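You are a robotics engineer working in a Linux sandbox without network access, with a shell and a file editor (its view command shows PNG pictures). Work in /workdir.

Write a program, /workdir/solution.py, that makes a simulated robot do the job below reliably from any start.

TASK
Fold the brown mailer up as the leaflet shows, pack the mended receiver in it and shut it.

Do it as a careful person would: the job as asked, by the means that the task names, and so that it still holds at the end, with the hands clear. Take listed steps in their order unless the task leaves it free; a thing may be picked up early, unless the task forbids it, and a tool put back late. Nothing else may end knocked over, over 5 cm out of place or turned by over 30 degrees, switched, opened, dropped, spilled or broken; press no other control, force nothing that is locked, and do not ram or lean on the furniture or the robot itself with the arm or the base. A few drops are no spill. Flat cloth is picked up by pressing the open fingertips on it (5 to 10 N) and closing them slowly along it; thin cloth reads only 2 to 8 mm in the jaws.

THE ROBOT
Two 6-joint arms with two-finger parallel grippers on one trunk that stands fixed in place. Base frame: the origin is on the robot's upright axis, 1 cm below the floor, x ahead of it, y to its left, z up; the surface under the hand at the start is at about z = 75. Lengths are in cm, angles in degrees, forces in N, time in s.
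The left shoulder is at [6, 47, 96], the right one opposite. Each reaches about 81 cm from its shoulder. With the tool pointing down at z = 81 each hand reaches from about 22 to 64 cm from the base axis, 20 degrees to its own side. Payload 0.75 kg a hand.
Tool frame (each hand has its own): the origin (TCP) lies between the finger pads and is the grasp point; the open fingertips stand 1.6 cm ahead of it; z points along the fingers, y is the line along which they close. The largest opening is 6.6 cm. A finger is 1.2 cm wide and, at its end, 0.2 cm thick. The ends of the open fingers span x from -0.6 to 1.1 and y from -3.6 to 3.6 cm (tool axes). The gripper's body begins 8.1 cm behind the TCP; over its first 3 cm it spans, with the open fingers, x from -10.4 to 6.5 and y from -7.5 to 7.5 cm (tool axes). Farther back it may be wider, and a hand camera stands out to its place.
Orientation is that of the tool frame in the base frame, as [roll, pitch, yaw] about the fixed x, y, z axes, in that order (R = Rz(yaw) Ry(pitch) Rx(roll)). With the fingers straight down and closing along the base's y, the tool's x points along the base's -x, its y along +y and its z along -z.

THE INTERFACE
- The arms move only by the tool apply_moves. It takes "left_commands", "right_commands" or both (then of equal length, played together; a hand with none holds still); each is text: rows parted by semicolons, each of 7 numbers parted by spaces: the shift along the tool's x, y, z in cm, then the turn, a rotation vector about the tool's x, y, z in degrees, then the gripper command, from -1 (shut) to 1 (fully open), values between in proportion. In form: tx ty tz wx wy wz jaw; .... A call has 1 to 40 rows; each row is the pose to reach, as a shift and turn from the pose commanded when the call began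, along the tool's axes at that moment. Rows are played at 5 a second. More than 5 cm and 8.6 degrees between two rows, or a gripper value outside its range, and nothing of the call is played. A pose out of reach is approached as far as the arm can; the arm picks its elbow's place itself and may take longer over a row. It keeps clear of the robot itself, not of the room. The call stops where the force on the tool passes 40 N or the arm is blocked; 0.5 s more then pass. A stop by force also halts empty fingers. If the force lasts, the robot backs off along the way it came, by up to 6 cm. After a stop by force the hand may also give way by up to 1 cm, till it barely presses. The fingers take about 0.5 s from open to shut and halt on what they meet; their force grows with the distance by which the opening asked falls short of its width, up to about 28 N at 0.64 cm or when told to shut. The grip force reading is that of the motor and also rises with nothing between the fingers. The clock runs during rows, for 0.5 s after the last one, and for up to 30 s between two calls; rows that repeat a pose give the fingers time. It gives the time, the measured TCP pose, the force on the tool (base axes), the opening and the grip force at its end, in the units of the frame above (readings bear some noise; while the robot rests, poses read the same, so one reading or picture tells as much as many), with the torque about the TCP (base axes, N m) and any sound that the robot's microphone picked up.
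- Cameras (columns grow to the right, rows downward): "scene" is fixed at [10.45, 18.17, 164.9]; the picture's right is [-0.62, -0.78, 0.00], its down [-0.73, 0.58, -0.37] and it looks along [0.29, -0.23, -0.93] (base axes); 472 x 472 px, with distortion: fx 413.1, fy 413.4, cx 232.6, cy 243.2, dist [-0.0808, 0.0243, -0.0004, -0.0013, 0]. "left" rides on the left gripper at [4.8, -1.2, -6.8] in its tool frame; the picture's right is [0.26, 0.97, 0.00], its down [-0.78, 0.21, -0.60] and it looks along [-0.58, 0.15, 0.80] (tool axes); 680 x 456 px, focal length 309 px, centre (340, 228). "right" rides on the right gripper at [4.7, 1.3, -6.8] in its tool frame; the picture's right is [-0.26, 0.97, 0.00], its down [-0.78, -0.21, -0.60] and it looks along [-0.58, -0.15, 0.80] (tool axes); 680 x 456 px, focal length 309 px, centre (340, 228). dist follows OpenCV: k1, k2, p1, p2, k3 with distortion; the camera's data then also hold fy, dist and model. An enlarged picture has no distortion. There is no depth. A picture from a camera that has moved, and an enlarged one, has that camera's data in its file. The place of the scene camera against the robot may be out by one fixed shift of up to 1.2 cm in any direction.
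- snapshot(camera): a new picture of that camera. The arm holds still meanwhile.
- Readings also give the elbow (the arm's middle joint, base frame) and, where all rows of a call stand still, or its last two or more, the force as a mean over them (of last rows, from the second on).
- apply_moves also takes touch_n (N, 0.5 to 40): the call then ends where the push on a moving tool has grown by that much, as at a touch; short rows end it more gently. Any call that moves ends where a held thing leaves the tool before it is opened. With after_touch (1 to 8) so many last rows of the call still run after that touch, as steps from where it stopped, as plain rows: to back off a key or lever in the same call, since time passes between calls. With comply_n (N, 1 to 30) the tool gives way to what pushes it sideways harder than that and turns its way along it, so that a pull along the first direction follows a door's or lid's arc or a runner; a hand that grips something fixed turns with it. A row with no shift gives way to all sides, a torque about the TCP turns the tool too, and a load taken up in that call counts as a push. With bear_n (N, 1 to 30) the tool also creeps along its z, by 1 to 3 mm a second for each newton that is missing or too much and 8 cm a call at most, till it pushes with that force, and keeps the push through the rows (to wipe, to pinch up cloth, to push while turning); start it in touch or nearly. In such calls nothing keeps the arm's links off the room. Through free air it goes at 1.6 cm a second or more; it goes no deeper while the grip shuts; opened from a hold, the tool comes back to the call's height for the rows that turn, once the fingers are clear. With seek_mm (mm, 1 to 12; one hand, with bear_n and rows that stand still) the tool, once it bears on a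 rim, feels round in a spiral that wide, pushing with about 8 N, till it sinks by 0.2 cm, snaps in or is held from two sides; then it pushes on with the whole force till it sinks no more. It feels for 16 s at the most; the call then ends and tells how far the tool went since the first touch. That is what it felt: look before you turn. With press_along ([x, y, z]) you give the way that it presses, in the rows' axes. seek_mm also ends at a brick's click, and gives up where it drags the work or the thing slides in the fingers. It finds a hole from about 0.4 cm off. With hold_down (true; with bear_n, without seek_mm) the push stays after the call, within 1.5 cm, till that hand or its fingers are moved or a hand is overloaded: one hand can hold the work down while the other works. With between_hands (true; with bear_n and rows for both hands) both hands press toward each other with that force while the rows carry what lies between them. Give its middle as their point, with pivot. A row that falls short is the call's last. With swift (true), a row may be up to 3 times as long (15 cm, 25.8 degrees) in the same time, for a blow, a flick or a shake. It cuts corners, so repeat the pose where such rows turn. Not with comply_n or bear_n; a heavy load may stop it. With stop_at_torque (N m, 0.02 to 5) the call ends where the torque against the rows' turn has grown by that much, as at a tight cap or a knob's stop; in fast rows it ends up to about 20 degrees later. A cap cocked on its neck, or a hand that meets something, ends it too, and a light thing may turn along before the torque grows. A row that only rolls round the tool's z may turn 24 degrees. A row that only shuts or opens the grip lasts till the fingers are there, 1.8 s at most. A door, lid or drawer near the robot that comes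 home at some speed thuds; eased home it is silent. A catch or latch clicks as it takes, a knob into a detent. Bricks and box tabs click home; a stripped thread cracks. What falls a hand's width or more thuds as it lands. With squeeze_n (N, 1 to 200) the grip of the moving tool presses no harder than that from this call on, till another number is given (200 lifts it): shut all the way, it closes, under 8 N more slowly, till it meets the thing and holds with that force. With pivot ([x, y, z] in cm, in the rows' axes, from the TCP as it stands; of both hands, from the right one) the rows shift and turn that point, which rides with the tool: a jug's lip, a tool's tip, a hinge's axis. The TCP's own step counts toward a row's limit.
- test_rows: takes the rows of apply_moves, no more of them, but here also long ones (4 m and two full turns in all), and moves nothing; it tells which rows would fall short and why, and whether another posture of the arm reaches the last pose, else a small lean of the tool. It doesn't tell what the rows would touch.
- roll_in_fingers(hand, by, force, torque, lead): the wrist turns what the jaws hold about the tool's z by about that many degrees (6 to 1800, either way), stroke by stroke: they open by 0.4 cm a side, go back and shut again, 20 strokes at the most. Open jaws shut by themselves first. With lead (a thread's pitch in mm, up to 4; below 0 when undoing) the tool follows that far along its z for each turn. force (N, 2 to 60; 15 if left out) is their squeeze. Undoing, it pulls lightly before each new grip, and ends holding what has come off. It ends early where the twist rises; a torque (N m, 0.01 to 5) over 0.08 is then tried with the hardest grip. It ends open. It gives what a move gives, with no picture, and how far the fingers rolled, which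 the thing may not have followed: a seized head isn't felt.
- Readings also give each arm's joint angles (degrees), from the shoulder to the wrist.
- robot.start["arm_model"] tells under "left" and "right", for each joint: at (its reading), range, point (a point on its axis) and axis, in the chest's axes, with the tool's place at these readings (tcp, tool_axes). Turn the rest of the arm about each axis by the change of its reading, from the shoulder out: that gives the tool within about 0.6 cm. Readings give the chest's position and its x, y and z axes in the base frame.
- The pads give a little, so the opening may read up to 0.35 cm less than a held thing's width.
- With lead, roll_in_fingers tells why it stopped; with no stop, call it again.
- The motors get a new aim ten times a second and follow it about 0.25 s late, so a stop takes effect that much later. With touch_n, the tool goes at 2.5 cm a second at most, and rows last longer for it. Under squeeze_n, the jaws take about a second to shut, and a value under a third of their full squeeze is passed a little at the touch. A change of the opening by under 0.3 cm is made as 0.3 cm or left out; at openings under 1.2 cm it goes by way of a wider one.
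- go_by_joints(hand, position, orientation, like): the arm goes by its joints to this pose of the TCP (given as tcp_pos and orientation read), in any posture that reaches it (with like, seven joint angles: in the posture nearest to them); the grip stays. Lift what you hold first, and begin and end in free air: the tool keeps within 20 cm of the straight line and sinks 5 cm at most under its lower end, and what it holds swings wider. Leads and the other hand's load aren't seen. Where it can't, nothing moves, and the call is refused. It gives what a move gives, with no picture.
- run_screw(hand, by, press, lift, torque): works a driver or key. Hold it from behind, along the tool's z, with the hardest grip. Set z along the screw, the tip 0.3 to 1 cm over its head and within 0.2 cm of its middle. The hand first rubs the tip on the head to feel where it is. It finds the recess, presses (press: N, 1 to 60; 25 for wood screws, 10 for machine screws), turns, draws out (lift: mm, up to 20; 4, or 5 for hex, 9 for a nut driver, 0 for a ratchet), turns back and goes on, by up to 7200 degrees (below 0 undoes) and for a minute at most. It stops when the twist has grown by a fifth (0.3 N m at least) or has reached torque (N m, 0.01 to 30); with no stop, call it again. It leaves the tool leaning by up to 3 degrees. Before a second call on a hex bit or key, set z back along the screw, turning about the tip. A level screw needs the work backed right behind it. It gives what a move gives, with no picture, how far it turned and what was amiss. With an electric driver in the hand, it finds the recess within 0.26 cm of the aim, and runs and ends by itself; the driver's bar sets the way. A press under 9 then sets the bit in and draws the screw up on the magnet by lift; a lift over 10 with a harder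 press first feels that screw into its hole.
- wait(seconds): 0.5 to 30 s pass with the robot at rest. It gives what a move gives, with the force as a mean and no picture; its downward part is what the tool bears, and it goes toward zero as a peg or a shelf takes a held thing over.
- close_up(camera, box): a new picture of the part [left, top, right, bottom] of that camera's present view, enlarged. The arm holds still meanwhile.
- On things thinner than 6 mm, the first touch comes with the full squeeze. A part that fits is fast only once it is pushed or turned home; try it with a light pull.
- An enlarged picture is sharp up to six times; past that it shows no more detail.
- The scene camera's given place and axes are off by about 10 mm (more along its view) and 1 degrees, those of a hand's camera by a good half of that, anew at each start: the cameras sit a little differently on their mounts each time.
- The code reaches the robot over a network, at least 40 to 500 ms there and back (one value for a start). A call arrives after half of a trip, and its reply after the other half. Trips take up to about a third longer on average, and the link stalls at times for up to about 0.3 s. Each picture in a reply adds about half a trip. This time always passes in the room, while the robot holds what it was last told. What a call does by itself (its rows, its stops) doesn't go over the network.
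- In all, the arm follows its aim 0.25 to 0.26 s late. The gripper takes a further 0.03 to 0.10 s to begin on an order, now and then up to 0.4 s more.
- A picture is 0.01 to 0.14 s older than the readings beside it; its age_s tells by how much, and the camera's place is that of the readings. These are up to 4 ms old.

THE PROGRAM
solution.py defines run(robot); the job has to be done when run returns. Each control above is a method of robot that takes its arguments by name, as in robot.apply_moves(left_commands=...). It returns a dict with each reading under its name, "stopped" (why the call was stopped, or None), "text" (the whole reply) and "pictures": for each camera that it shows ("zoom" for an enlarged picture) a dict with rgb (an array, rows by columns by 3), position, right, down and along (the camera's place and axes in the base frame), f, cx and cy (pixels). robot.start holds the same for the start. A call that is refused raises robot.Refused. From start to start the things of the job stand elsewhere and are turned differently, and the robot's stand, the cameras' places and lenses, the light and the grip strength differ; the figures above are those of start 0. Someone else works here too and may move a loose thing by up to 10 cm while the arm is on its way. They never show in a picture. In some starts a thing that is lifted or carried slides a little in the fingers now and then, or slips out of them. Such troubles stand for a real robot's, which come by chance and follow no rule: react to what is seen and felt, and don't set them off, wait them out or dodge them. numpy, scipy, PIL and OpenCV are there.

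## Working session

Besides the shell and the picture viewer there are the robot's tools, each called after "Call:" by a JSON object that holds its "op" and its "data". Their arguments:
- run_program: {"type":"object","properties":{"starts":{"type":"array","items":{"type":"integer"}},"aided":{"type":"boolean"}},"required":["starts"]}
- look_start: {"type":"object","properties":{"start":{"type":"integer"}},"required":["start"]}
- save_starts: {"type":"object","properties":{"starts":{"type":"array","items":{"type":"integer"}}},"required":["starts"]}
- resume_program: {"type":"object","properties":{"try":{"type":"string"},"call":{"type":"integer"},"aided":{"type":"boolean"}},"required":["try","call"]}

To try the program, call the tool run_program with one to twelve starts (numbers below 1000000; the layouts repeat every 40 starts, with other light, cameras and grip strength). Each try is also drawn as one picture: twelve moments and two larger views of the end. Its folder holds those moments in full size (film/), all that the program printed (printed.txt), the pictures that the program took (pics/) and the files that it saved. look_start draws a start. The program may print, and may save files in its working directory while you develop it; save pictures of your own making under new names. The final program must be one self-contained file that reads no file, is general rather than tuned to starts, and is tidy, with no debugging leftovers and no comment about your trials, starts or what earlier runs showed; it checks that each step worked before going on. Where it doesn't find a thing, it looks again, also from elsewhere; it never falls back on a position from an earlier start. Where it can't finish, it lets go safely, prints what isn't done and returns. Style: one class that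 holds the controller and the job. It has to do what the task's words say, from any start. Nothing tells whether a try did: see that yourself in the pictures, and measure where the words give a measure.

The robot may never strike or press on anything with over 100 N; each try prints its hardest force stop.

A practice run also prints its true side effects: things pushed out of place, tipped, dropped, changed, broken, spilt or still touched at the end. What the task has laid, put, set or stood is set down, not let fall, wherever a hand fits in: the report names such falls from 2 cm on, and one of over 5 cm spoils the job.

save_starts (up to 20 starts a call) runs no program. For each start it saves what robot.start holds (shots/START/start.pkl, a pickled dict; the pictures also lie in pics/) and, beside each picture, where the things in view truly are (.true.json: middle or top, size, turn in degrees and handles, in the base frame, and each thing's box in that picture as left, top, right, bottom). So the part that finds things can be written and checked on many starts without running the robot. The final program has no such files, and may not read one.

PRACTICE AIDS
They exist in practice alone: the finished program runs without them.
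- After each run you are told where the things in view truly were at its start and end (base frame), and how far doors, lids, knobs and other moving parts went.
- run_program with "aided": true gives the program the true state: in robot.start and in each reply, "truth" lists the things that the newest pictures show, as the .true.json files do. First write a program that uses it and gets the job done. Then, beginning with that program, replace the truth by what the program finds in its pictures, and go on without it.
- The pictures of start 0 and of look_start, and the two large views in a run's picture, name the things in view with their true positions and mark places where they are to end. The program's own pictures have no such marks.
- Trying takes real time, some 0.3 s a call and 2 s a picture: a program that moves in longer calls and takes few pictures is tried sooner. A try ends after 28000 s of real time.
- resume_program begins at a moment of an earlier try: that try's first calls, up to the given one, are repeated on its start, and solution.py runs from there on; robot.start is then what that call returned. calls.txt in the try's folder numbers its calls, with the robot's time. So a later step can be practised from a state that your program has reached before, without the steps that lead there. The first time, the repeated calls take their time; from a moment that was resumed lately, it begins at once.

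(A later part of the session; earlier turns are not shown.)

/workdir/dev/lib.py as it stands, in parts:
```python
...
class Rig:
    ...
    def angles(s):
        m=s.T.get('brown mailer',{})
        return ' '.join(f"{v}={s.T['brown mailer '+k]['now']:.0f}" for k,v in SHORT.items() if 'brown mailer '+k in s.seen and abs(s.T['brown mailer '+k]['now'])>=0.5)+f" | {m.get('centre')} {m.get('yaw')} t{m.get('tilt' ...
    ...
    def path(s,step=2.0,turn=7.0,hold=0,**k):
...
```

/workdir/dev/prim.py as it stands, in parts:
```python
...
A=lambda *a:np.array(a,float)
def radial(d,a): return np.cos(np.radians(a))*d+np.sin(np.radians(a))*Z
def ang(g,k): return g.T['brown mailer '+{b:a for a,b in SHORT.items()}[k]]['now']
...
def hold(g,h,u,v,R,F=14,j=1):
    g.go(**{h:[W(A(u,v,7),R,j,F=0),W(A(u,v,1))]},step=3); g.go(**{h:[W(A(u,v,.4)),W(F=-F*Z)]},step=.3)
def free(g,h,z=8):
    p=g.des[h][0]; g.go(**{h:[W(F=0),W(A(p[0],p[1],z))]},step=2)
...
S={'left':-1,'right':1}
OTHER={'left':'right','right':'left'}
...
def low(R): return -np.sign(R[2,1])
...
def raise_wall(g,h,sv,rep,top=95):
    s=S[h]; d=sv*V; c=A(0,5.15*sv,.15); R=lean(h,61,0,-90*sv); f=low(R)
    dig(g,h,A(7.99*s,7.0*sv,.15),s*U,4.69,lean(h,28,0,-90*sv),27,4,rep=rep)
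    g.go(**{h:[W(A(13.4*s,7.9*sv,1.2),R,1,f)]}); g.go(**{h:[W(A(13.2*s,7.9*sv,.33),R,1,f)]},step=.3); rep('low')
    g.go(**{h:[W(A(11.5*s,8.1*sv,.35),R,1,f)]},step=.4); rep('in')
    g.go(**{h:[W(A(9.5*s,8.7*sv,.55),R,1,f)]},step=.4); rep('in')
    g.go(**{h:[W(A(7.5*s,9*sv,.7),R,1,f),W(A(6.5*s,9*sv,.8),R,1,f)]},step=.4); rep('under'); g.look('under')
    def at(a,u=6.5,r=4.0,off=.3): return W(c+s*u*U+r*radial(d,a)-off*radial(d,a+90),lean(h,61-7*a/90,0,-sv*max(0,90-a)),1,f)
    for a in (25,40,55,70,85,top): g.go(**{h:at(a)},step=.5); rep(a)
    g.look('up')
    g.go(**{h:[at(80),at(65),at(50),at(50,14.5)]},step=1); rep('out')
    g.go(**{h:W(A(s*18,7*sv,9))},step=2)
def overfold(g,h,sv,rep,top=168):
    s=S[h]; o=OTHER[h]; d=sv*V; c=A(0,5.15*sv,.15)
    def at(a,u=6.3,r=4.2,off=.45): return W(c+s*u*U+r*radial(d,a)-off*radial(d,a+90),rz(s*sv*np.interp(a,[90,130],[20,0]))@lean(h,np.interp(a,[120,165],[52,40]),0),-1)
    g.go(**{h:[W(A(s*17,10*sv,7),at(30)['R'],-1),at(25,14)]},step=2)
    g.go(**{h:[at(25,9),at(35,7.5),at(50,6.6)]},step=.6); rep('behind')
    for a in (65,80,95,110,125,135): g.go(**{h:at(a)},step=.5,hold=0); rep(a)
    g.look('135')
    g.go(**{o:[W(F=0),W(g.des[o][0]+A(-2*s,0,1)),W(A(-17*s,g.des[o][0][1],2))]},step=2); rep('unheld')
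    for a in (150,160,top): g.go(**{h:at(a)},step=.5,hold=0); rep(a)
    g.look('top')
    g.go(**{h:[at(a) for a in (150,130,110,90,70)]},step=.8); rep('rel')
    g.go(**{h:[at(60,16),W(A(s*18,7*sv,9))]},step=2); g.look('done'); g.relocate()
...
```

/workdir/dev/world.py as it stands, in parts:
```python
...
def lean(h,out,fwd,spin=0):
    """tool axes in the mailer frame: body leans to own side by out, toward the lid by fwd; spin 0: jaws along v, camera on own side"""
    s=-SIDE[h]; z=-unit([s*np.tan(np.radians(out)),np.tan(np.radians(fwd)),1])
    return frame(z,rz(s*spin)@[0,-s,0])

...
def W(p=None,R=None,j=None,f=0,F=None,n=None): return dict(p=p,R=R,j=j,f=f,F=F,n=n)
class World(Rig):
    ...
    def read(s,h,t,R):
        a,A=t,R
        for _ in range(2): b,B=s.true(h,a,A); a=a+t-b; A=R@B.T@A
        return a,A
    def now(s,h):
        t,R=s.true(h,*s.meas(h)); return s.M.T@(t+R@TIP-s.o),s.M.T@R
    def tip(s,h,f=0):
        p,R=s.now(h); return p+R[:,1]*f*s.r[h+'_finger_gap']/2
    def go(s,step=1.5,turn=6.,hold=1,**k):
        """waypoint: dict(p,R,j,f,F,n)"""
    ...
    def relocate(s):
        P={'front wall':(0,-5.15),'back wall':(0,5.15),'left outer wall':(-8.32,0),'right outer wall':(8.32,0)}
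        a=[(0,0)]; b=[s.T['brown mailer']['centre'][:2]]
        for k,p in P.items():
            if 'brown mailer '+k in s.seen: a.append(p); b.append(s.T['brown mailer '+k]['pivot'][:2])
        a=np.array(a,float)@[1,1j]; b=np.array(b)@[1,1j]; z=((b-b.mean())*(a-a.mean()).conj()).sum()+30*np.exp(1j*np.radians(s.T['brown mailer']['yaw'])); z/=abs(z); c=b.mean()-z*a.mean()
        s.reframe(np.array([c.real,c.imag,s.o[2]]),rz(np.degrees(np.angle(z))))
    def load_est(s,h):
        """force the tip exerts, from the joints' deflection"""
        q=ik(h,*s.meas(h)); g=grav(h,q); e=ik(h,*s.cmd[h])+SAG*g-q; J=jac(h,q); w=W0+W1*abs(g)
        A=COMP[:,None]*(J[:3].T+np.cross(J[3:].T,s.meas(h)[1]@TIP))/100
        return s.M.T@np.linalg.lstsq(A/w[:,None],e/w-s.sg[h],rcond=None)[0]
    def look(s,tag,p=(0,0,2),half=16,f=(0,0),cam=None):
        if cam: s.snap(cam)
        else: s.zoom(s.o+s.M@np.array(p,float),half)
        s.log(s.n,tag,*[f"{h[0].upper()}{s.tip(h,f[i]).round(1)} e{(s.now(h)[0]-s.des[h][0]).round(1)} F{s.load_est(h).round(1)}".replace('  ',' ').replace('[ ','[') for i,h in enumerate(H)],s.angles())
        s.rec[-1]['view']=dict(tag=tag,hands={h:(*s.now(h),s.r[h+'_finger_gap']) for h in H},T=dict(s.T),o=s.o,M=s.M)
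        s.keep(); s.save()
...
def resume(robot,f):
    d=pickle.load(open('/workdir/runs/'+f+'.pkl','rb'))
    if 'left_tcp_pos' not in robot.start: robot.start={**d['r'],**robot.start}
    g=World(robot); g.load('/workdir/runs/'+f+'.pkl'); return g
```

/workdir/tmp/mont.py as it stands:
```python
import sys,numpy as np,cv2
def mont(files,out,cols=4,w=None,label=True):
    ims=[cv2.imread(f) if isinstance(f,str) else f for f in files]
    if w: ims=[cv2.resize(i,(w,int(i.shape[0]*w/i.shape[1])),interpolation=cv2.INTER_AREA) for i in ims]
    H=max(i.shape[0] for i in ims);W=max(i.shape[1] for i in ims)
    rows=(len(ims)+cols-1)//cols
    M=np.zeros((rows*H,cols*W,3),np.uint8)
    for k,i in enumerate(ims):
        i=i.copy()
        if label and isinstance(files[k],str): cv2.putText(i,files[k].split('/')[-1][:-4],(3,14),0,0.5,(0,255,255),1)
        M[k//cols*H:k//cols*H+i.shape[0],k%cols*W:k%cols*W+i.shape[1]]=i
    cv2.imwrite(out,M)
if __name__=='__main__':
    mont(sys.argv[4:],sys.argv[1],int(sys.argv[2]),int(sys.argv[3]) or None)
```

```bash
cd /workdir && cat > solution.py <<'E'
import sys; sys.path.insert(0,'/workdir/dev')
from prim import *
@guarded
def run(robot):
    g=resume(robot,'020_start21/state10'); g.go(left=W(A(-20,0,14)),right=W(A(18,6,10),lean('right',30,0,-90),1),step=3); g.look('start'); g.relocate()
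    for h,sv,push,le in (('right',1,4,28),('right',-1,7,28),('left',1,4,12),('left',-1,7,12)):
        s=S[h]; o=OTHER[h]; nm=h[0]+('be' if sv>0 else 'fe')
        hold(g,o,-3*s,sv*(7 if sv>0 else 4),lean(o,25,0),12)
        c=A(7.99*s,7*sv,.15); d=s*U; L=4.69; R=lean(h,le,0,-90); f=low(R); z0=(.21*abs(R[2,1])-.15)*Z
        g.go(**{h:[W(c+(L+.6)*d+4*Z,R,1,f,0),W(c+(L+.4)*d+Z,R,1,f)]},step=3)
        g.go(**{h:[W(c+(L+.3)*d+z0,R,1,f),W(F=-2*Z),W(c+L*d+z0,R,1,f,-push*d-1.5*Z)]},step=.3)
        for a in (0,3,6,9,12,15,18,21,24,28,32,36,40):
            g.go(**{h:W(c+L*radial(d,a)+z0,R,1,f,-push*radial(d,a))},step=.2,hold=0); t=ang(g,nm); p=g.tip(h,f)-c
            g.log(nm,a,t,A(p@radial(d,t),p[1],p@radial(d,t+90)),g.load_est(h).round(1))
            if t<a-9: break
        g.go(**{h:[W(F=0),W(c+(L+2)*d+4*Z,R,1,f),W(A(19*s,0,9))]}); free(g,o); g.go(**{o:W(A(-19*s,0,9))},step=3); g.look('x'); g.relocate()
E
```

```text
(no output)
```

Call:
{"op": "resume_program", "data": {"try": "020_start21", "call": 10, "aided": true}}

```text
start 21: the program ran to its end; ended at 152 s after 77 calls; force stops 0; side effects: none; picture: runs/034_start21/film.png
truly, at the start (base frame, cm): brown mailer middle [37.2, 6.4, 74.3], turned -95.0 degrees; mended receiver middle [53.9, -18.9, 75.3], turned -1.0 degrees; brown mailer inside top [37.6, 6.4, 74.4], turned -95.0 degrees; brown mailer left front ear middle [30.4, 17.2, 74.3], turned to -0.0 degrees (shut 90.0, open 0.0); brown mailer left outer wall middle [38.1, 17.4, 74.3], turned to -0.0 degrees (shut 90.0, open 0.0); brown mailer front wall middle [29.4, 7.1, 74.3], turned to 0.0 degrees (shut 90.0, open 0.0); brown mailer left wall top middle [38.4, 20.3, 74.3], turned to -0.0 degrees (shut 90.0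, open 0.0); brown mailer left inner wall middle [38.6, 23.2, 74.3], turned to -0.0 degrees (shut 90.0, open 0.0); brown mailer left back ear middle [45.7, 15.9, 74.3], turned to 0.0 degrees (shut 90.0, open 0.0); brown mailer back wall middle [45.0, 5.7, 74.3], turned to -0.0 degrees (shut 90.0, open 0.0); brown mailer right front ear middle [28.7, -3.1, 74.3], turned to -0.0 degrees (shut 90.0, open 0.0); brown mailer right outer wall middle [36.3, -4.6, 74.3], turned to -0.0 degrees (shut 90.0, open 0.0); brown mailer right inner wall middle [35.8, -10.4, 74.3], turned to -0.0 degrees (shut 90.0, open 0.0); brown mailer right wall top middle [36.0, -7.5, 74.3], turned to -0.0 degrees (shut 90.0, open 0.0); brown mailer left lid wing middle [53.4, 14.2, 74.3], turned to 0.0 degrees (shut 90.0, open 0.0); brown mailer right back ear middle [44.0, -4.4, 74.3], turned to 0.0 degrees (shut 90.0, open 0.0)
truly, at the end (base frame, cm): brown mailer middle [36.2, 0.7, 74.3], turned -91.0 degrees; mended receiver middle [53.9, -18.9, 75.3], turned -1.0 degrees; brown mailer inside top [36.6, 0.7, 74.4], turned -91.0 degrees; brown mailer right inner wall middle [36.0, -16.2, 74.3], turned to -0.0 degrees (shut 90.0, open 0.0); brown mailer left inner wall middle [36.4, 17.6, 74.3], turned to -0.0 degrees (shut 90.0, open 0.0); brown mailer left wall top middle [36.3, 14.7, 74.3], turned to 0.3 degrees (shut 90.0, open 0.0); brown mailer right wall top middle [36.0, -13.3, 74.3], turned to 0.6 degrees (shut 90.0, open 0.0); brown mailer left outer wall middle [36.3, 11.7, 74.3], turned to 0.0 degrees (shut 90.0, open 0.0); brown mailer right outer wall middle [36.0, -10.3, 74.3], turned to 0.0 degrees (shut 90.0, open 0.0); brown mailer left back ear middle [43.9, 10.8,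 74.9], turned to 16.4 degrees (shut 90.0, open 0.0); brown mailer left front ear middle [28.6, 10.9, 74.9], turned to 15.4 degrees (shut 90.0, open 0.0); brown mailer right front ear middle [28.4, -9.4, 74.4], turned to 3.3 degrees (shut 90.0, open 0.0); brown mailer right back ear middle [43.7, -9.6, 74.3], turned to 0.8 degrees (shut 90.0, open 0.0); racing wheel middle [38.1, -38.2, 77.7], turned -4.0 degrees; racing wheel middle [29.7, -37.6, 77.7], turned -4.0 degrees; brown mailer left lid wing middle [51.8, 9.6, 74.3], turned to 0.0 degrees (shut 90.0, open 0.0)
truly, parts that move: brown mailer left front ear turns from 90 (shut) to 0 (open) degrees: -0 at the start, -0 to 39.1 on the way, 15.4 at the end; brown mailer left outer wall turns from 90 (shut) to 0 (open) degrees: -0 at the start, -0 to -0 on the way, 0 at the end; brown mailer front wall turns from 90 (shut) to 0 (open) degrees: 0 at the start, 0 to 0 on the way, -0 at the end; brown mailer left wall top turns from 90 (shut) to 0 (open) degrees: -0 at the start, -0 to 0.3 on the way, 0.3 at the end; brown mailer left inner wall turns from 90 (shut) to 0 (open) degrees: -0 at the start, -0 to -0 on the way, -0 at the end; brown mailer left back ear turns from 90 (shut) to 0 (open) degrees: 0 at the start, 0 to 41.8 on the way, 16.4 at the end; brown mailer back wall turns from 90 (shut) to 0 (open) degrees: -0 at the start, -0 to -0 on the way, -0 at the end; brown mailer right front ear turns from 90 (shut) to 0 (open) degrees: -0 at the start, -0 to 19.1 on the way, 3.3 at the end
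```

```bash
cd /workdir && ./show 4 400
```

```text
runs/034_start21
13 start L[-20.1 -0.1 13.8] e[-0.1 -0.1 -0.2] F[-1. -1.3 -5.6] R[17.9 6.1 10.1] e[-0.1 0.1 0.1] F[0.6 -0.6 -3.5] RT=1 | [35.8, 0.7, 74.3] -90.0 t0
rbe 0 0.0 [ 4.5   0.02 -0.02] [-3.9  0.3  6.3]
rbe 3 1.0 [ 4.5   0.01 -0.03] [-3.7  0.1  4.8]
rbe 6 4.5 [ 4.49 -0.   -0.01] [-3.8  0.2  2.5]
rbe 9 7.6 [4.49 0.03 0.01] [-4.4  0.7  1.7]
rbe 12 11.3 [4.52 0.   0.03] [-3.8  0.2  0. ]
rbe 15 14.5 [4.51 0.01 0.03] [-3.6  0.   0.1]
rbe 18 0.8 [ 3.32 -0.85  1.49] [-0.6 -0.1 -0.7]
28 x L[-19.  0.  9.1] e[-0.  0.  0.1] F[-0.5 -0.6 -1.9] R[19. 0. 9.] e[0. 0. 0.] F[1.1 -1.1 0.7] rbe=1 RT=1 | [35.8, 0.7, 74.3] -90.0 t0
rfe 0 -0.0 [ 4.69 -0.02 -0.  ] [-5.6 -0.5  7.5]
rfe 3 3.4 [ 4.61 -0.19 -0.  ] [-7.7  1.  11.6]
rfe 6 5.6 [ 4.65 -0.2   0.  ] [-8.   1.   8.4]
rfe 9 7.3 [ 4.63 -0.18  0.02] [-7.8  0.9  5.1]
rfe 12 10.0 [ 4.62 -0.21  0.02] [-6.2  0.1  2.5]
rfe 15 13.3 [ 4.59 -0.2   0.02] [-5.4 -0.3 -0.4]
rfe 18 14.8 [ 4.61 -0.2   0.03] [-4.9 -0.6 -4.2]
rfe 21 19.1 [ 4.62 -0.21  0.02] [-5.  -0.4  2. ]
rfe 24 3.3 [ 3.41 -1.19  1.79] [0.4 0.1 3.5]
45 x L[-19.  -0.2  9. ] e[0. -0.2 -0. ] F[-0.1 0.2 -3.4] R[19.  0.  9.1] e[0. 0. 0.1] F[0.2 -0.  4. ] rfe=3 rbe=1 RT=1 | [35.9, 0.6, 74.3] -90.0 t0
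lbe 0 0.0 [ 4.7  -0.06 -0.24] [ 3.4 -0.5  5.1]
lbe 3 1.5 [ 4.65  0.06 -0.21] [ 2.7 -1.1  6. ]
lbe 6 5.3 [ 4.6   0.11 -0.22] [ 2.1 -1.8  7.5]
lbe 9 8.5 [ 4.59  0.14 -0.2 ] [ 2.4 -1.5  5. ]
lbe 12 8.8 [ 4.59  0.14 -0.2 ] [ 1.6 -2.3  6.1]
lbe 15 13.6 [ 4.61  0.14 -0.19] [ 3.1 -0.9  1.1]
lbe 18 16.0 [ 4.57  0.11 -0.22] [ 2.5 -1.3  3.8]
lbe 21 19.1 [ 4.58  0.15 -0.17] [ 2.2 -1.6  3.6]
lbe 24 26.3 [ 4.58  0.13 -0.17] [ 3.2 -0.3  1.3]
lbe 28 27.9 [ 4.57  0.14 -0.14] [ 3.1 -0.5  1.7]
lbe 32 32.1 [ 4.58  0.14 -0.14] [ 1.9 -1.5  2.8]
lbe 36 35.8 [ 4.59  0.14 -0.14] [ 1.7 -1.6  1.3]
lbe 40 41.8 [ 4.55  0.13 -0.13] [ 1.5 -1.4  3.7]
66 x L[-19.1  0.1  8.9] e[-0.1 0.1 -0.1] F[0.3 -0.3 -3.3] R[18.9 0.1 9.1] e[-0.1 0.1 0.1] F[1.2 -0.9 -1.3] rfe=3 lbe=16 rbe=1 RT=1 | [36.1, 0.6, 74.3] -91.0 t0
lfe 0 -0.0 [ 4.59 -0.11 -0.17] [ 4.1 -1.3  9.6]
lfe 3 0.3 [ 4.6  -0.1  -0.16] [ 2.3 -2.3 15.4]
lfe 6 1.9 [ 4.6  -0.1  -0.15] [ 1.6 -2.8 16.3]
lfe 9 4.3 [ 4.6  -0.11 -0.12] [ 1.4 -2.9 16.4]
lfe 12 9.2 [ 4.54 -0.11 -0.11] [ 1.2 -2.9 15.1]
lfe 15 12.3 [ 4.55 -0.12 -0.11] [ 1.3 -2.8 14.4]
lfe 18 14.3 [ 4.56 -0.12 -0.1 ] [ 2.1 -2.3 11.9]
lfe 21 17.2 [ 4.53 -0.12 -0.09] [ 2.4 -2.2  8.5]
lfe 24 20.3 [ 4.56 -0.15 -0.1 ] [ 1.7 -2.5  9.8]
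lfe 28 23.7 [ 4.53 -0.12 -0.05] [ 4.6 -0.7  2.4]
lfe 32 28.8 [ 4.53 -0.13 -0.05] [ 3.8 -1.   2. ]
lfe 36 34.6 [ 4.53 -0.12 -0.05] [ 2.1 -1.8  2.9]
lfe 40 39.1 [ 4.52 -0.11 -0.03] [ 2.7 -1.2  1.1]
87 x L[-18.9  0.  9.1] e[0.1 0. 0.1] F[-0.3 -0.1 -3.2] R[19. -0.1 9.1] e[0. -0.1 0.1] F[0.4 -0.3 -4. ] lfe=15 rfe=3 lbe=16 rbe=1 RT=1 | [36.2, 0.7, 74.3] -91.0 t0
```

```bash
cd /workdir && sed -i 's/lean(h,28,0,-90\*sv),27,4/lean(h,10,0,-90*sv),27,4/' dev/prim.py && cat > solution.py <<'E'
import sys; sys.path.insert(0,'/workdir/dev')
from prim import *
@guarded
def run(robot):
    g=resume(robot,'020_start21/state10'); g.go(left=W(A(-20,0,14)),right=W(A(18,6,10),lean('right',30,0,-90),1),step=3); g.look('start'); g.relocate()
    h='right'
    def rep(t):
        e=g.now(h)[0]-g.des[h][0]; g.log(t,e.round(1),g.angles())
        if np.linalg.norm(e)>1.6: g.look('off'); raise RuntimeError('off')
    hold(g,'left',-2,-1.2,rz(20)@lean('left',30,0),14)
    raise_wall(g,h,1,rep)
    free(g,'left'); g.look('A'); g.relocate()
    hold(g,'left',5,-8.5,lean('left',48,0,0),8,-1)
    overfold(g,h,1,rep)
E
```

```text
(no output)
```

Call:
{"op": "resume_program", "data": {"try": "020_start21", "call": 10, "aided": true}}

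```text
start 21: the program ran to its end; ended at 55 s after 17 calls; force stops 0; side effects: post box is still touched; post box right back ear is still touched; picture: runs/035_start21/film.png
truly, at the start (base frame, cm): brown mailer middle [37.2, 6.4, 74.3], turned -95.0 degrees; mended receiver middle [53.9, -18.9, 75.3], turned -1.0 degrees; brown mailer inside top [37.6, 6.4, 74.4], turned -95.0 degrees; brown mailer left front ear middle [30.4, 17.2, 74.3], turned to -0.0 degrees (shut 90.0, open 0.0); brown mailer left outer wall middle [38.1, 17.4, 74.3], turned to -0.0 degrees (shut 90.0, open 0.0); brown mailer front wall middle [29.4, 7.1, 74.3], turned to 0.0 degrees (shut 90.0, open 0.0); brown mailer left wall top middle [38.4, 20.3, 74.3], turned to -0.0 degrees (shut 90.0, open 0.0); brown mailer left inner wall middle [38.6, 23.2, 74.3], turned to -0.0 degrees (shut 90.0, open 0.0); brown mailer left back ear middle [45.7, 15.9, 74.3], turned to 0.0 degrees (shut 90.0, open 0.0); brown mailer back wall middle [45.0, 5.7, 74.3], turned to -0.0 degrees (shut 90.0, open 0.0); brown mailer right front ear middle [28.7, -3.1, 74.3], turned to -0.0 degrees (shut 90.0, open 0.0); brown mailer right outer wall middle [36.3, -4.6, 74.3], turned to -0.0 degrees (shut 90.0, open 0.0); brown mailer right inner wall middle [35.8, -10.4, 74.3], turned to -0.0 degrees (shut 90.0, open 0.0); brown mailer right wall top middle [36.0, -7.5, 74.3], turned to -0.0 degrees (shut 90.0, open 0.0); brown mailer left lid wing middle [53.4, 14.2, 74.3], turned to 0.0 degrees (shut 90.0, open 0.0); brown mailer right back ear middle [44.0, -4.4, 74.3], turned to 0.0 degrees (shut 90.0, open 0.0)
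truly, at the end (base frame, cm): brown mailer middle [35.9, 0.8, 74.3], turned -90.0 degrees; mended receiver middle [53.9, -18.9, 75.3], turned -1.0 degrees; brown mailer inside top [36.3, 0.8, 74.4], turned -90.0 degrees; brown mailer right back ear middle [43.3, -9.2, 75.7], turned to 23.7 degrees (shut 90.0, open 0.0); brown mailer front wall middle [28.1, 0.7, 74.3], turned to 0.0 degrees (shut 90.0, open 0.0); brown mailer right lid wing middle [51.2, -8.2, 76.6], turned to 0.0 degrees (shut 90.0, open 0.0); brown mailer back wall middle [43.6, 0.8, 74.9], turned to 13.3 degrees (shut 90.0, open 0.0); brown mailer right outer wall middle [36.0, -10.2, 74.3], turned to 0.0 degrees (shut 90.0, open 0.0); brown mailer left outer wall middle [35.8, 11.8, 74.3], turned to 0.0 degrees (shut 90.0, open 0.0); brown mailer right wall top middle [36.0, -13.2, 74.3], turned to 0.6 degrees (shut 90.0, open 0.0); brown mailer left front ear middle [28.1, 10.9, 74.3], turned to 0.0 degrees (shut 90.0, open 0.0); brown mailer lid middle [51.0, 0.9, 76.6], turned to 0.0 degrees (shut 90.0, open 0.0); brown mailer left wall top middle [35.7, 14.8, 74.3], turned to 0.3 degrees (shut 90.0, open 0.0); brown mailer left back ear middle [43.4, 11.1, 74.8], turned to 0.0 degrees (shut 90.0, open 0.0); brown mailer right inner wall middle [36.0, -16.1, 74.3], turned to -0.0 degrees (shut 90.0, open 0.0); brown mailer right front ear middle [28.3, -9.5, 74.3], turned to 0.0 degrees (shut 90.0, open 0.0)
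truly, parts that move: brown mailer left front ear turns from 90 (shut) to 0 (open) degrees: -0 at the start, -0 to -0 on the way, 0 at the end; brown mailer left outer wall turns from 90 (shut) to 0 (open) degrees: -0 at the start, -0 to -0 on the way, 0 at the end; brown mailer front wall turns from 90 (shut) to 0 (open) degrees: 0 at the start, 0 to 0 on the way, 0 at the end; brown mailer left wall top turns from 90 (shut) to 0 (open) degrees: -0 at the start, -0 to 0.3 on the way, 0.3 at the end; brown mailer left inner wall turns from 90 (shut) to 0 (open) degrees: -0 at the start, -0 to -0 on the way, -0 at the end; brown mailer left back ear turns from 90 (shut) to 0 (open) degrees: 0 at the start, 0 to 0 on the way, 0 at the end; brown mailer back wall turns from 90 (shut) to 0 (open) degrees: -0 at the start, -0 to 13.3 on the way, 13.3 at the end; brown mailer right front ear turns from 90 (shut) to 0 (open) degrees: -0 at the start, -0 to -0 on the way, 0 at the end
ABORT off
```

```bash
cd /workdir && ./show 4 400
```

```text
runs/035_start21
13 start L[-20.1 -0.1 13.9] e[-0.1 -0.1 -0.1] F[-0.9 -1.1 -4.9] R[18. 6. 10.] e[-0. 0. 0.] F[0.4 -0.5 -2.4] RT=1 | [35.8, 0.7, 74.3] -90.0 t0
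dug [-0.1 -0.  -0.2] rbe=24 RT=1 | [35.8, 0.8, 74.3] -90.0 t0
let go [-0.  -0.1  0. ] rbe=7 RT=1 | [35.8, 0.8, 74.3] -90.0 t0
low [ 0. -0. -0.] rbe=7 RT=1 | [35.8, 0.8, 74.3] -90.0 t0
in [0.1 0.  0.1] rbe=9 RT=1 | [35.8, 0.8, 74.3] -90.0 t0
in [ 0.2  0.  -0.1] rbe=19 RT=1 | [35.8, 0.8, 74.3] -90.0 t0
under [ 1.1  0.6 -0.6] BW=5 rbe=24 RT=1 | [35.9, 0.8, 74.3] -90.0 t0
25 under L[-1.7 -1.2 0.5] e[0.3 0. 0.1] F[3.  2.2 -23.5] R[6. 9.6 3.1] e[1.1 0.6 -0.6] F[-5.4 2.9 1. ] BW=5 rbe=24 RT=1 | [35.9, 0.8, 74.3] -90.0 t0
25 [ 1.2  0.8 -0.9] BW=13 rbe=24 RT=1 | [35.9, 0.8, 74.3] -90.0 t0
27 off L[-1.7 -1.2 0.5] e[0.3 0. 0.1] F[3.  2.2 -23.5] R[6.4 7.5 2.8] e[1.2 0.8 -0.9] F[-4.6 1.6 0.1] BW=13 rbe=24 RT=1 | [35.9, 0.8, 74.3] -90.0 t0
ABORT off
```

```bash
cd /workdir && python3 tmp/mont.py tmp/a.png 2 0 $(ls runs/035_start21/pics/*.png | tail -2); ls runs/035_start21 runs/035_start21/film; ls runs/030_start21/pics | head
```

```text
runs/035_start21:
calls.txt
film
film.png
log.txt
pics
printed.txt
rec.pkl
solution.py
state13.pkl
state25.pkl
state27.pkl

runs/035_start21/film:
00_22s.png
01_26s.png
02_26s.png
03_32s.png
04_32s.png
05_40s.png
06_40s.png
07_46s.png
08_46s.png
09_52s.png
10_52s.png
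11_55s.png
016_zoom.json
016_zoom.png
018_scene.json
018_scene.png
019_zoom.json
019_zoom.png
031_right.json
031_right.png
039_right.json
039_right.png
```

View /workdir/runs/035_start21/film.png

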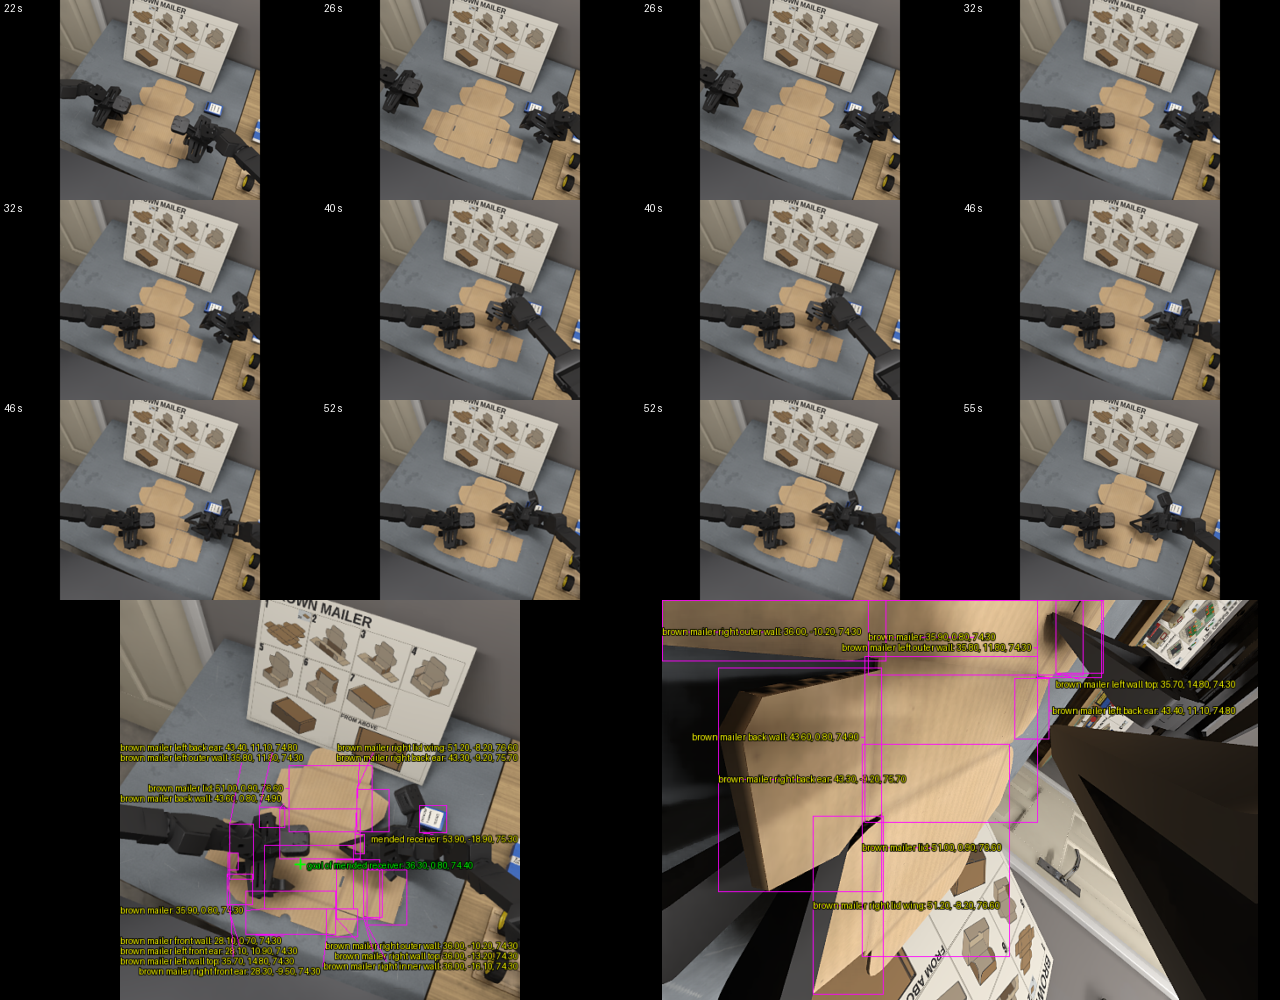

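```bash
cd /workdir && python3 - <<'E'
s=open('dev/prim.py').read()
a=s.index("    g.go(**{h:[W(A(9.5*s,8.7*sv,.55),R,1,f)]},step=.4); rep('in')")
b=s.index("    g.look('up')")
s=s[:a]+"""    g.go(**{h:[W(A(9.4*s,9.0*sv,.6),R,1,f)]},step=.4); rep('in')
    def at(a,u=6.8,r=4.1,off=.3): return W(c+s*u*U+r*radial(d,a)+(.4*max(0,u-8)-off)*radial(d,a+90),lean(h,61-7*a/90,0,-sv*max(0,90-a)),1,f)
    for a,u in ((15,9.1),(25,8.9),(40,8.4),(55,7.7),(70,7),(85,6.8),(top,6.8)): g.go(**{h:at(a,u)},step=.5); rep(a)
"""+s[b:]
open('dev/prim.py','w').write(s)
E
```

```text
(no output)
```

Call:
{"op": "resume_program", "data": {"try": "020_start21", "call": 10, "aided": true}}

```text
start 21: the program ran to its end; ended at 103 s after 44 calls; force stops 0; side effects: none; picture: runs/036_start21/film.png
truly, at the start (base frame, cm): brown mailer middle [37.2, 6.4, 74.3], turned -95.0 degrees; mended receiver middle [53.9, -18.9, 75.3], turned -1.0 degrees; brown mailer inside top [37.6, 6.4, 74.4], turned -95.0 degrees; brown mailer left front ear middle [30.4, 17.2, 74.3], turned to -0.0 degrees (shut 90.0, open 0.0); brown mailer left outer wall middle [38.1, 17.4, 74.3], turned to -0.0 degrees (shut 90.0, open 0.0); brown mailer front wall middle [29.4, 7.1, 74.3], turned to 0.0 degrees (shut 90.0, open 0.0); brown mailer left wall top middle [38.4, 20.3, 74.3], turned to -0.0 degrees (shut 90.0, open 0.0); brown mailer left inner wall middle [38.6, 23.2, 74.3], turned to -0.0 degrees (shut 90.0, open 0.0); brown mailer left back ear middle [45.7, 15.9, 74.3], turned to 0.0 degrees (shut 90.0, open 0.0); brown mailer back wall middle [45.0, 5.7, 74.3], turned to -0.0 degrees (shut 90.0, open 0.0); brown mailer right front ear middle [28.7, -3.1, 74.3],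 turned to -0.0 degrees (shut 90.0, open 0.0); brown mailer right outer wall middle [36.3, -4.6, 74.3], turned to -0.0 degrees (shut 90.0, open 0.0); brown mailer right inner wall middle [35.8, -10.4, 74.3], turned to -0.0 degrees (shut 90.0, open 0.0); brown mailer right wall top middle [36.0, -7.5, 74.3], turned to -0.0 degrees (shut 90.0, open 0.0); brown mailer left lid wing middle [53.4, 14.2, 74.3], turned to 0.0 degrees (shut 90.0, open 0.0); brown mailer right back ear middle [44.0, -4.4, 74.3], turned to 0.0 degrees (shut 90.0, open 0.0)
truly, at the end (base frame, cm): brown mailer middle [36.0, 0.3, 74.3], turned -90.0 degrees; mended receiver middle [53.9, -18.9, 75.3], turned -1.0 degrees; brown mailer inside top [36.4, 0.3, 74.4], turned -90.0 degrees; brown mailer left front ear middle [28.3, 10.5, 74.3], turned to 0.0 degrees (shut 90.0, open 0.0); brown mailer left inner wall middle [35.9, 17.2, 74.3], turned to -0.0 degrees (shut 90.0, open 0.0); brown mailer left wall top middle [35.9, 14.3, 74.3], turned to 0.3 degrees (shut 90.0, open 0.0); brown mailer left outer wall middle [35.9, 11.3, 74.3], turned to 0.0 degrees (shut 90.0, open 0.0); brown mailer right inner wall middle [36.2, -16.6, 74.3], turned to -0.0 degrees (shut 90.0, open 0.0); brown mailer right back ear middle [43.8, -9.1, 75.9], turned to 48.6 degrees (shut 90.0, open 0.0); brown mailer right wall top middle [36.1, -13.7, 74.3], turned to 0.6 degrees (shut 90.0, open 0.0); brown mailer right outer wall middle [36.1, -10.7, 74.3], turned to 0.0 degrees (shut 90.0, open 0.0); brown mailer right lid wing middle [51.6, -8.7, 74.3], turned to 0.0 degrees (shut 90.0, open 0.0); brown mailer left back ear middle [43.6, 10.6, 74.3], turned to 0.0 degrees (shut 90.0, open 0.0); brown mailer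 front wall middle [28.3, 0.2, 74.3], turned to -0.0 degrees (shut 90.0, open 0.0); brown mailer right front ear middle [28.4, -10.0, 74.3], turned to 0.0 degrees (shut 90.0, open 0.0); brown mailer back wall middle [43.8, 0.4, 74.3], turned to -0.0 degrees (shut 90.0, open 0.0)
truly, parts that move: brown mailer left front ear turns from 90 (shut) to 0 (open) degrees: -0 at the start, -0 to -0 on the way, 0 at the end; brown mailer left outer wall turns from 90 (shut) to 0 (open) degrees: -0 at the start, -0 to -0 on the way, 0 at the end; brown mailer front wall turns from 90 (shut) to 0 (open) degrees: 0 at the start, 0 to 0 on the way, -0 at the end; brown mailer left wall top turns from 90 (shut) to 0 (open) degrees: -0 at the start, -0 to 0.3 on the way, 0.3 at the end; brown mailer left inner wall turns from 90 (shut) to 0 (open) degrees: -0 at the start, -0 to -0 on the way, -0 at the end; brown mailer left back ear turns from 90 (shut) to 0 (open) degrees: 0 at the start, 0 to 0 on the way, 0 at the end; brown mailer back wall turns from 90 (shut) to 0 (open) degrees: -0 at the start, -0 to 7.5 on the way, -0 at the end; brown mailer right front ear turns from 90 (shut) to 0 (open) degrees: -0 at the start, -0 to -0 on the way, 0 at the end
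```

```bash
cd /workdir && ./show 4 400
```

```text
runs/036_start21
13 start L[-20.1 -0.1 13.9] e[-0.1 -0.1 -0.1] F[-0.9 -1.1 -4.9] R[18. 6. 10.] e[-0. 0. 0.] F[0.4 -0.5 -2.4] RT=1 | [35.8, 0.7, 74.3] -90.0 t0
dug [ 0.  -0.  -0.3] rbe=23 RT=1 | [35.9, 0.7, 74.3] -90.0 t0
let go [-0.  -0.1  0. ] rbe=6 RT=1 | [35.9, 0.7, 74.3] -90.0 t0
low [-0.  0.  0.] rbe=6 RT=1 | [35.9, 0.7, 74.3] -90.0 t0
in [0.1 0.  0. ] rbe=10 RT=1 | [35.9, 0.7, 74.3] -90.0 t0
in [ 0.1  0.  -0.1] rbe=21 RT=1 | [35.9, 0.7, 74.3] -90.0 t0
15 [ 0.3  0.1 -0.3] BW=4 rbe=32 RT=1 | [35.9, 0.7, 74.3] -90.0 t0
25 [ 0.4  0.2 -0.3] BW=8 rbe=44 RT=1 | [35.9, 0.7, 74.3] -90.0 t0
40 [ 0.3  0.2 -0.1] BW=1 rbe=79 RT=1 | [35.9, 0.7, 74.3] -90.0 t0
55 [0.2 0.1 0. ] rbe=95 RT=1 | [35.9, 0.7, 74.3] -90.0 t0
70 [ 0.2 -0.  -0. ] rbe=105 RT=1 | [35.9, 0.7, 74.3] -90.0 t0
85 [0.2 0.1 0.1] rbe=105 RT=1 | [35.9, 0.7, 74.3] -90.0 t0
95 [-0.  -0.1  0.1] rbe=89 RT=1 | [35.9, 0.7, 74.3] -90.0 t0
31 up L[-1.7 -1.3 0.5] e[0.3 -0.1 0.1] F[0.9  1. -17.1] R[6.8 1.7 4.4] e[-0. -0.1 0.1] F[0.9 -0.7 -0.7] rbe=89 RT=1 | [35.9, 0.7, 74.3] -90.0 t0
out [-0.1 -0.2  0.1] rbe=45 RT=1 | [35.9, 0.7, 74.3] -89.0 t0
35 A L[-1.9 -1.3 8.1] e[0.1 -0.1 0.1] F[-1. -0.4 0.9] R[17.9 6.9 9. ] e[-0.1 -0.1 -0. ] F[1.7 -2. -1.9] rbe=45 RT=1 | [36.0, 0.6, 74.3] -89.0 t0
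behind [0.3 0.  0. ] rbe=114 RT=1 | [36.0, 0.6, 74.3] -89.0 t0
65 [0.3 0.1 0.1] rbe=114 RT=1 | [36.0, 0.6, 74.3] -89.0 t0
80 [0.2 0.2 0.1] rbe=111 RT=1 | [36.0, 0.6, 74.3] -89.0 t0
95 [ 0.1 -0.1  0.1] rbe=105 RT=1 | [36.0, 0.6, 74.3] -89.0 t0
110 [-0.1 -0.1  0. ] rbe=63 RT=1 | [36.0, 0.6, 74.3] -89.0 t0
125 [0. 0. 0.] rbe=63 RT=1 | [36.0, 0.6, 74.3] -89.0 t0
135 [-0.1  0.  -0.1] rbe=63 RT=1 | [36.0, 0.6, 74.3] -89.0 t0
46 135 L[5.3 -8.6 0.7] e[0.3 -0.1 0.3] F[-26.2 -10.3  4.4] R[6.2 2.5 3.4] e[-0.1 0. -0.1] F[4.6 -4. -4.3] rbe=63 RT=1 | [36.0, 0.6, 74.3] -89.0 t0
unheld [-0.1  0.1 -0.1] rbe=63 RT=1 | [36.0, 0.6, 74.3] -89.0 t0
150 [ 0.1  0.1 -0.1] rbe=63 RT=1 | [36.0, 0.6, 74.3] -89.0 t0
160 [ 0.2  0.1 -0. ] rbe=63 RT=1 | [36.0, 0.6, 74.3] -89.0 t0
168 [ 0.2 -0.   0. ] rbe=63 RT=1 | [36.0, 0.6, 74.3] -89.0 t0
51 top L[-16.9 -8.5  2. ] e[0.1 -0. -0. ] F[-1.5 -0.9 0.3] R[6.5 1.1 1.5] e[0.2 -0.  0. ] F[-2.4 1.4 -2.6] rbe=63 RT=1 | [36.0, 0.6, 74.3] -89.0 t0
rel [-0.  -0.2  0.1] rbe=63 RT=1 | [36.0, 0.6, 74.3] -89.0 t0
54 done L[-16.9 -8.5  2. ] e[0.1 -0. -0. ] F[-1.4 -1. -0.4] R[18.  6.8 9.1] e[-0. -0.2 0.1] F[-0.5 0.9 -0. ] rbe=49 RT=1 | [36.0, 0.3, 74.3] -90.0 t0
```

```bash
cd /workdir && python3 - <<'E'
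s=open('dev/prim.py').read()
a=s.index("    g.go(**{h:[W(A(9.4*s,9.0*sv,.6),R,1,f)]},step=.4); rep('in')")
b=s.index("    g.look('up')")
s=s[:a]+"""    g.go(**{h:[W(A(9.5*s,8.8*sv,.5),R,1,f),W(A(7.6*s,9.2*sv,.55),rz(12*s*sv)@R,1,f)]},step=.4); rep('in')
    def at(a,u=6.8,r=4.1,off=.3): return W(c+s*u*U+r*radial(d,a)-off*radial(d,a+90),rz(12*s*sv)@lean(h,61-7*a/90,0,-sv*max(0,90-a)),1,f)
    for a,u in ((15,7.5),(25,7.4),(40,7.2),(55,7),(70,6.8),(85,6.8),(top,6.8)):
        g.go(**{h:at(a,u)},step=.5); rep(a)
        if ang(g,'BW' if sv>0 else 'FW')<a-20: raise RuntimeError('lost')
"""+s[b:]
open('dev/prim.py','w').write(s)
E
```

```text
(no output)
```

Call:
{"op": "resume_program", "data": {"try": "020_start21", "call": 10, "aided": true}}

```text
start 21: the program ran to its end; ended at 57 s after 18 calls; force stops 0; side effects: post box is still touched; post box right back ear is still touched; picture: runs/037_start21/film.png
truly, at the start (base frame, cm): brown mailer middle [37.2, 6.4, 74.3], turned -95.0 degrees; mended receiver middle [53.9, -18.9, 75.3], turned -1.0 degrees; brown mailer inside top [37.6, 6.4, 74.4], turned -95.0 degrees; brown mailer left front ear middle [30.4, 17.2, 74.3], turned to -0.0 degrees (shut 90.0, open 0.0); brown mailer left outer wall middle [38.1, 17.4, 74.3], turned to -0.0 degrees (shut 90.0, open 0.0); brown mailer front wall middle [29.4, 7.1, 74.3], turned to 0.0 degrees (shut 90.0, open 0.0); brown mailer left wall top middle [38.4, 20.3, 74.3], turned to -0.0 degrees (shut 90.0, open 0.0); brown mailer left inner wall middle [38.6, 23.2, 74.3], turned to -0.0 degrees (shut 90.0, open 0.0); brown mailer left back ear middle [45.7, 15.9, 74.3], turned to 0.0 degrees (shut 90.0, open 0.0); brown mailer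 back wall middle [45.0, 5.7, 74.3], turned to -0.0 degrees (shut 90.0, open 0.0); brown mailer right front ear middle [28.7, -3.1, 74.3], turned to -0.0 degrees (shut 90.0, open 0.0); brown mailer right outer wall middle [36.3, -4.6, 74.3], turned to -0.0 degrees (shut 90.0, open 0.0); brown mailer right inner wall middle [35.8, -10.4, 74.3], turned to -0.0 degrees (shut 90.0, open 0.0); brown mailer right wall top middle [36.0, -7.5, 74.3], turned to -0.0 degrees (shut 90.0, open 0.0); brown mailer left lid wing middle [53.4, 14.2, 74.3], turned to 0.0 degrees (shut 90.0, open 0.0); brown mailer right back ear middle [44.0, -4.4, 74.3], turned to 0.0 degrees (shut 90.0, open 0.0)
truly, at the end (base frame, cm): brown mailer middle [35.8, 0.7, 74.3], turned -90.0 degrees; mended receiver middle [53.9, -18.9, 75.3], turned -1.0 degrees; brown mailer inside top [36.2, 0.7, 74.4], turned -90.0 degrees; brown mailer right back ear middle [42.3, -9.2, 76.7], turned to 28.3 degrees (shut 90.0, open 0.0); brown mailer front wall middle [28.1, 0.7, 74.3], turned to 0.0 degrees (shut 90.0, open 0.0); brown mailer right outer wall middle [35.9, -10.3, 74.3], turned to 0.0 degrees (shut 90.0, open 0.0); brown mailer right lid wing middle [49.1, -8.4, 80.8], turned to 0.0 degrees (shut 90.0, open 0.0); brown mailer right wall top middle [35.9, -13.3, 74.3], turned to 0.6 degrees (shut 90.0, open 0.0); brown mailer left outer wall middle [35.8, 11.7, 74.3], turned to 0.0 degrees (shut 90.0, open 0.0); brown mailer back wall middle [43.0, 0.7, 75.9], turned to 39.0 degrees (shut 90.0, open 0.0); brown mailer left front ear middle [28.1, 10.9, 74.3], turned to 0.0 degrees (shut 90.0, open 0.0); brown mailer right inner wall middle [35.9, -16.2, 74.3], turned to -0.0 degrees (shut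 90.0, open 0.0); brown mailer left back ear middle [42.9, 11.0, 75.9], turned to 0.0 degrees (shut 90.0, open 0.0); brown mailer left wall top middle [35.8, 14.7, 74.3], turned to 0.3 degrees (shut 90.0, open 0.0); brown mailer lid middle [49.0, 0.8, 80.8], turned to 0.0 degrees (shut 90.0, open 0.0); brown mailer right front ear middle [28.2, -9.6, 74.3], turned to 0.0 degrees (shut 90.0, open 0.0)
truly, parts that move: brown mailer left front ear turns from 90 (shut) to 0 (open) degrees: -0 at the start, -0 to -0 on the way, 0 at the end; brown mailer left outer wall turns from 90 (shut) to 0 (open) degrees: -0 at the start, -0 to -0 on the way, 0 at the end; brown mailer front wall turns from 90 (shut) to 0 (open) degrees: 0 at the start, 0 to 0 on the way, 0 at the end; brown mailer left wall top turns from 90 (shut) to 0 (open) degrees: -0 at the start, -0 to 0.3 on the way, 0.3 at the end; brown mailer left inner wall turns from 90 (shut) to 0 (open) degrees: -0 at the start, -0 to -0 on the way, -0 at the end; brown mailer left back ear turns from 90 (shut) to 0 (open) degrees: 0 at the start, 0 to 0 on the way, 0 at the end; brown mailer back wall turns from 90 (shut) to 0 (open) degrees: -0 at the start, -0 to 39 on the way, 39 at the end; brown mailer right front ear turns from 90 (shut) to 0 (open) degrees: -0 at the start, -0 to -0 on the way, 0 at the end
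ABORT off
```

```bash
cd /workdir && ./show 4 400
```

```text
runs/037_start21
13 start L[-20.1 -0.1 13.9] e[-0.1 -0.1 -0.1] F[-0.9 -1.1 -4.9] R[18. 6. 10.] e[-0. 0. 0.] F[0.4 -0.5 -2.4] RT=1 | [35.8, 0.7, 74.3] -90.0 t0
dug [-0.1  0.1 -0.2] rbe=24 RT=1 | [35.8, 0.7, 74.3] -90.0 t0
let go [ 0. -0.  0.] rbe=6 RT=1 | [35.8, 0.7, 74.3] -90.0 t0
low [-0.  0.  0.] rbe=6 RT=1 | [35.8, 0.7, 74.3] -90.0 t0
in [0.2 0.  0. ] rbe=9 RT=1 | [35.8, 0.7, 74.3] -90.0 t0
in [ 0.5 -0.  -0.3] BW=3 rbe=22 RT=1 | [35.8, 0.7, 74.3] -90.0 t0
15 [ 0.5  0.2 -0.5] BW=9 rbe=23 RT=1 | [35.8, 0.7, 74.3] -90.0 t0
25 [ 0.7  0.3 -0.7] BW=15 rbe=27 RT=1 | [35.8, 0.7, 74.3] -90.0 t0
40 [ 1.   0.4 -0.8] BW=27 rbe=31 RT=1 | [35.8, 0.7, 74.3] -90.0 t0
55 [ 1.2  0.8 -0.8] BW=39 rbe=28 RT=1 | [35.8, 0.7, 74.3] -90.0 t0
28 off L[-1.7 -1.3 0.5] e[0.3 -0.1 0.1] F[2.2  1.8 -19.2] R[8.2 5.4 3.5] e[1.2 0.8 -0.8] F[-4.2 0.9 0.4] BW=39 rbe=28 RT=1 | [35.8, 0.7, 74.3] -90.0 t0
ABORT off
```

```bash
cd /workdir && python3 - <<'E'
s=open('dev/prim.py').read()
s=s.replace("rz(12*s*sv)@lean(h,61-7*a/90,0,-sv*max(0,90-a)),1,f)","rz(12*s*sv)@lean(h,61-7*a/90,0,-sv*max(0,90-a)),1,f,k*(.8+.025*a)*radial(d,a+90))")
s=s.replace("def at(a,u=6.8,r=4.1,off=.3)","def at(a,u=7.3,k=0,r=4.1,off=.3)")
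s=s.replace("((15,7.5),(25,7.4),(40,7.2),(55,7),(70,6.8),(85,6.8),(top,6.8)):\n        g.go(**{h:at(a,u)}","((15,7.5),(25,7.4),(40,7.4),(55,7.4),(70,7.3),(85,7.3),(top,7.3)):\n        g.go(**{h:at(a,u,1)}")
s=s.replace("def at(a,u=6.3,r=4.2,off=.45): return W(c+s*u*U+r*radial(d,a)-off*radial(d,a+90),rz(s*sv*np.interp(a,[90,130],[20,0]))@lean(h,np.interp(a,[120,165],[52,40]),0),-1)","def at(a,u=6.3,k=0,r=4.2,off=.45): return W(c+s*u*U+r*radial(d,a)-off*radial(d,a+90),rz(s*sv*np.interp(a,[90,130],[20,0]))@lean(h,np.interp(a,[120,165],[52,40]),0),-1,k*(.4+.028*a)*radial(d,a+90))")
s=s.replace("for a in (65,80,95,110,125,135): g.go(**{h:at(a)}","for a in (65,80,95,110,125,135): g.go(**{h:at(a,k=min(1,(a-45)/50))}").replace("for a in (150,160,top): g.go(**{h:at(a)}","for a in (150,160,top): g.go(**{h:at(a,k=1)}")
open('dev/prim.py','w').write(s)
E
```

```text
(no output)
```

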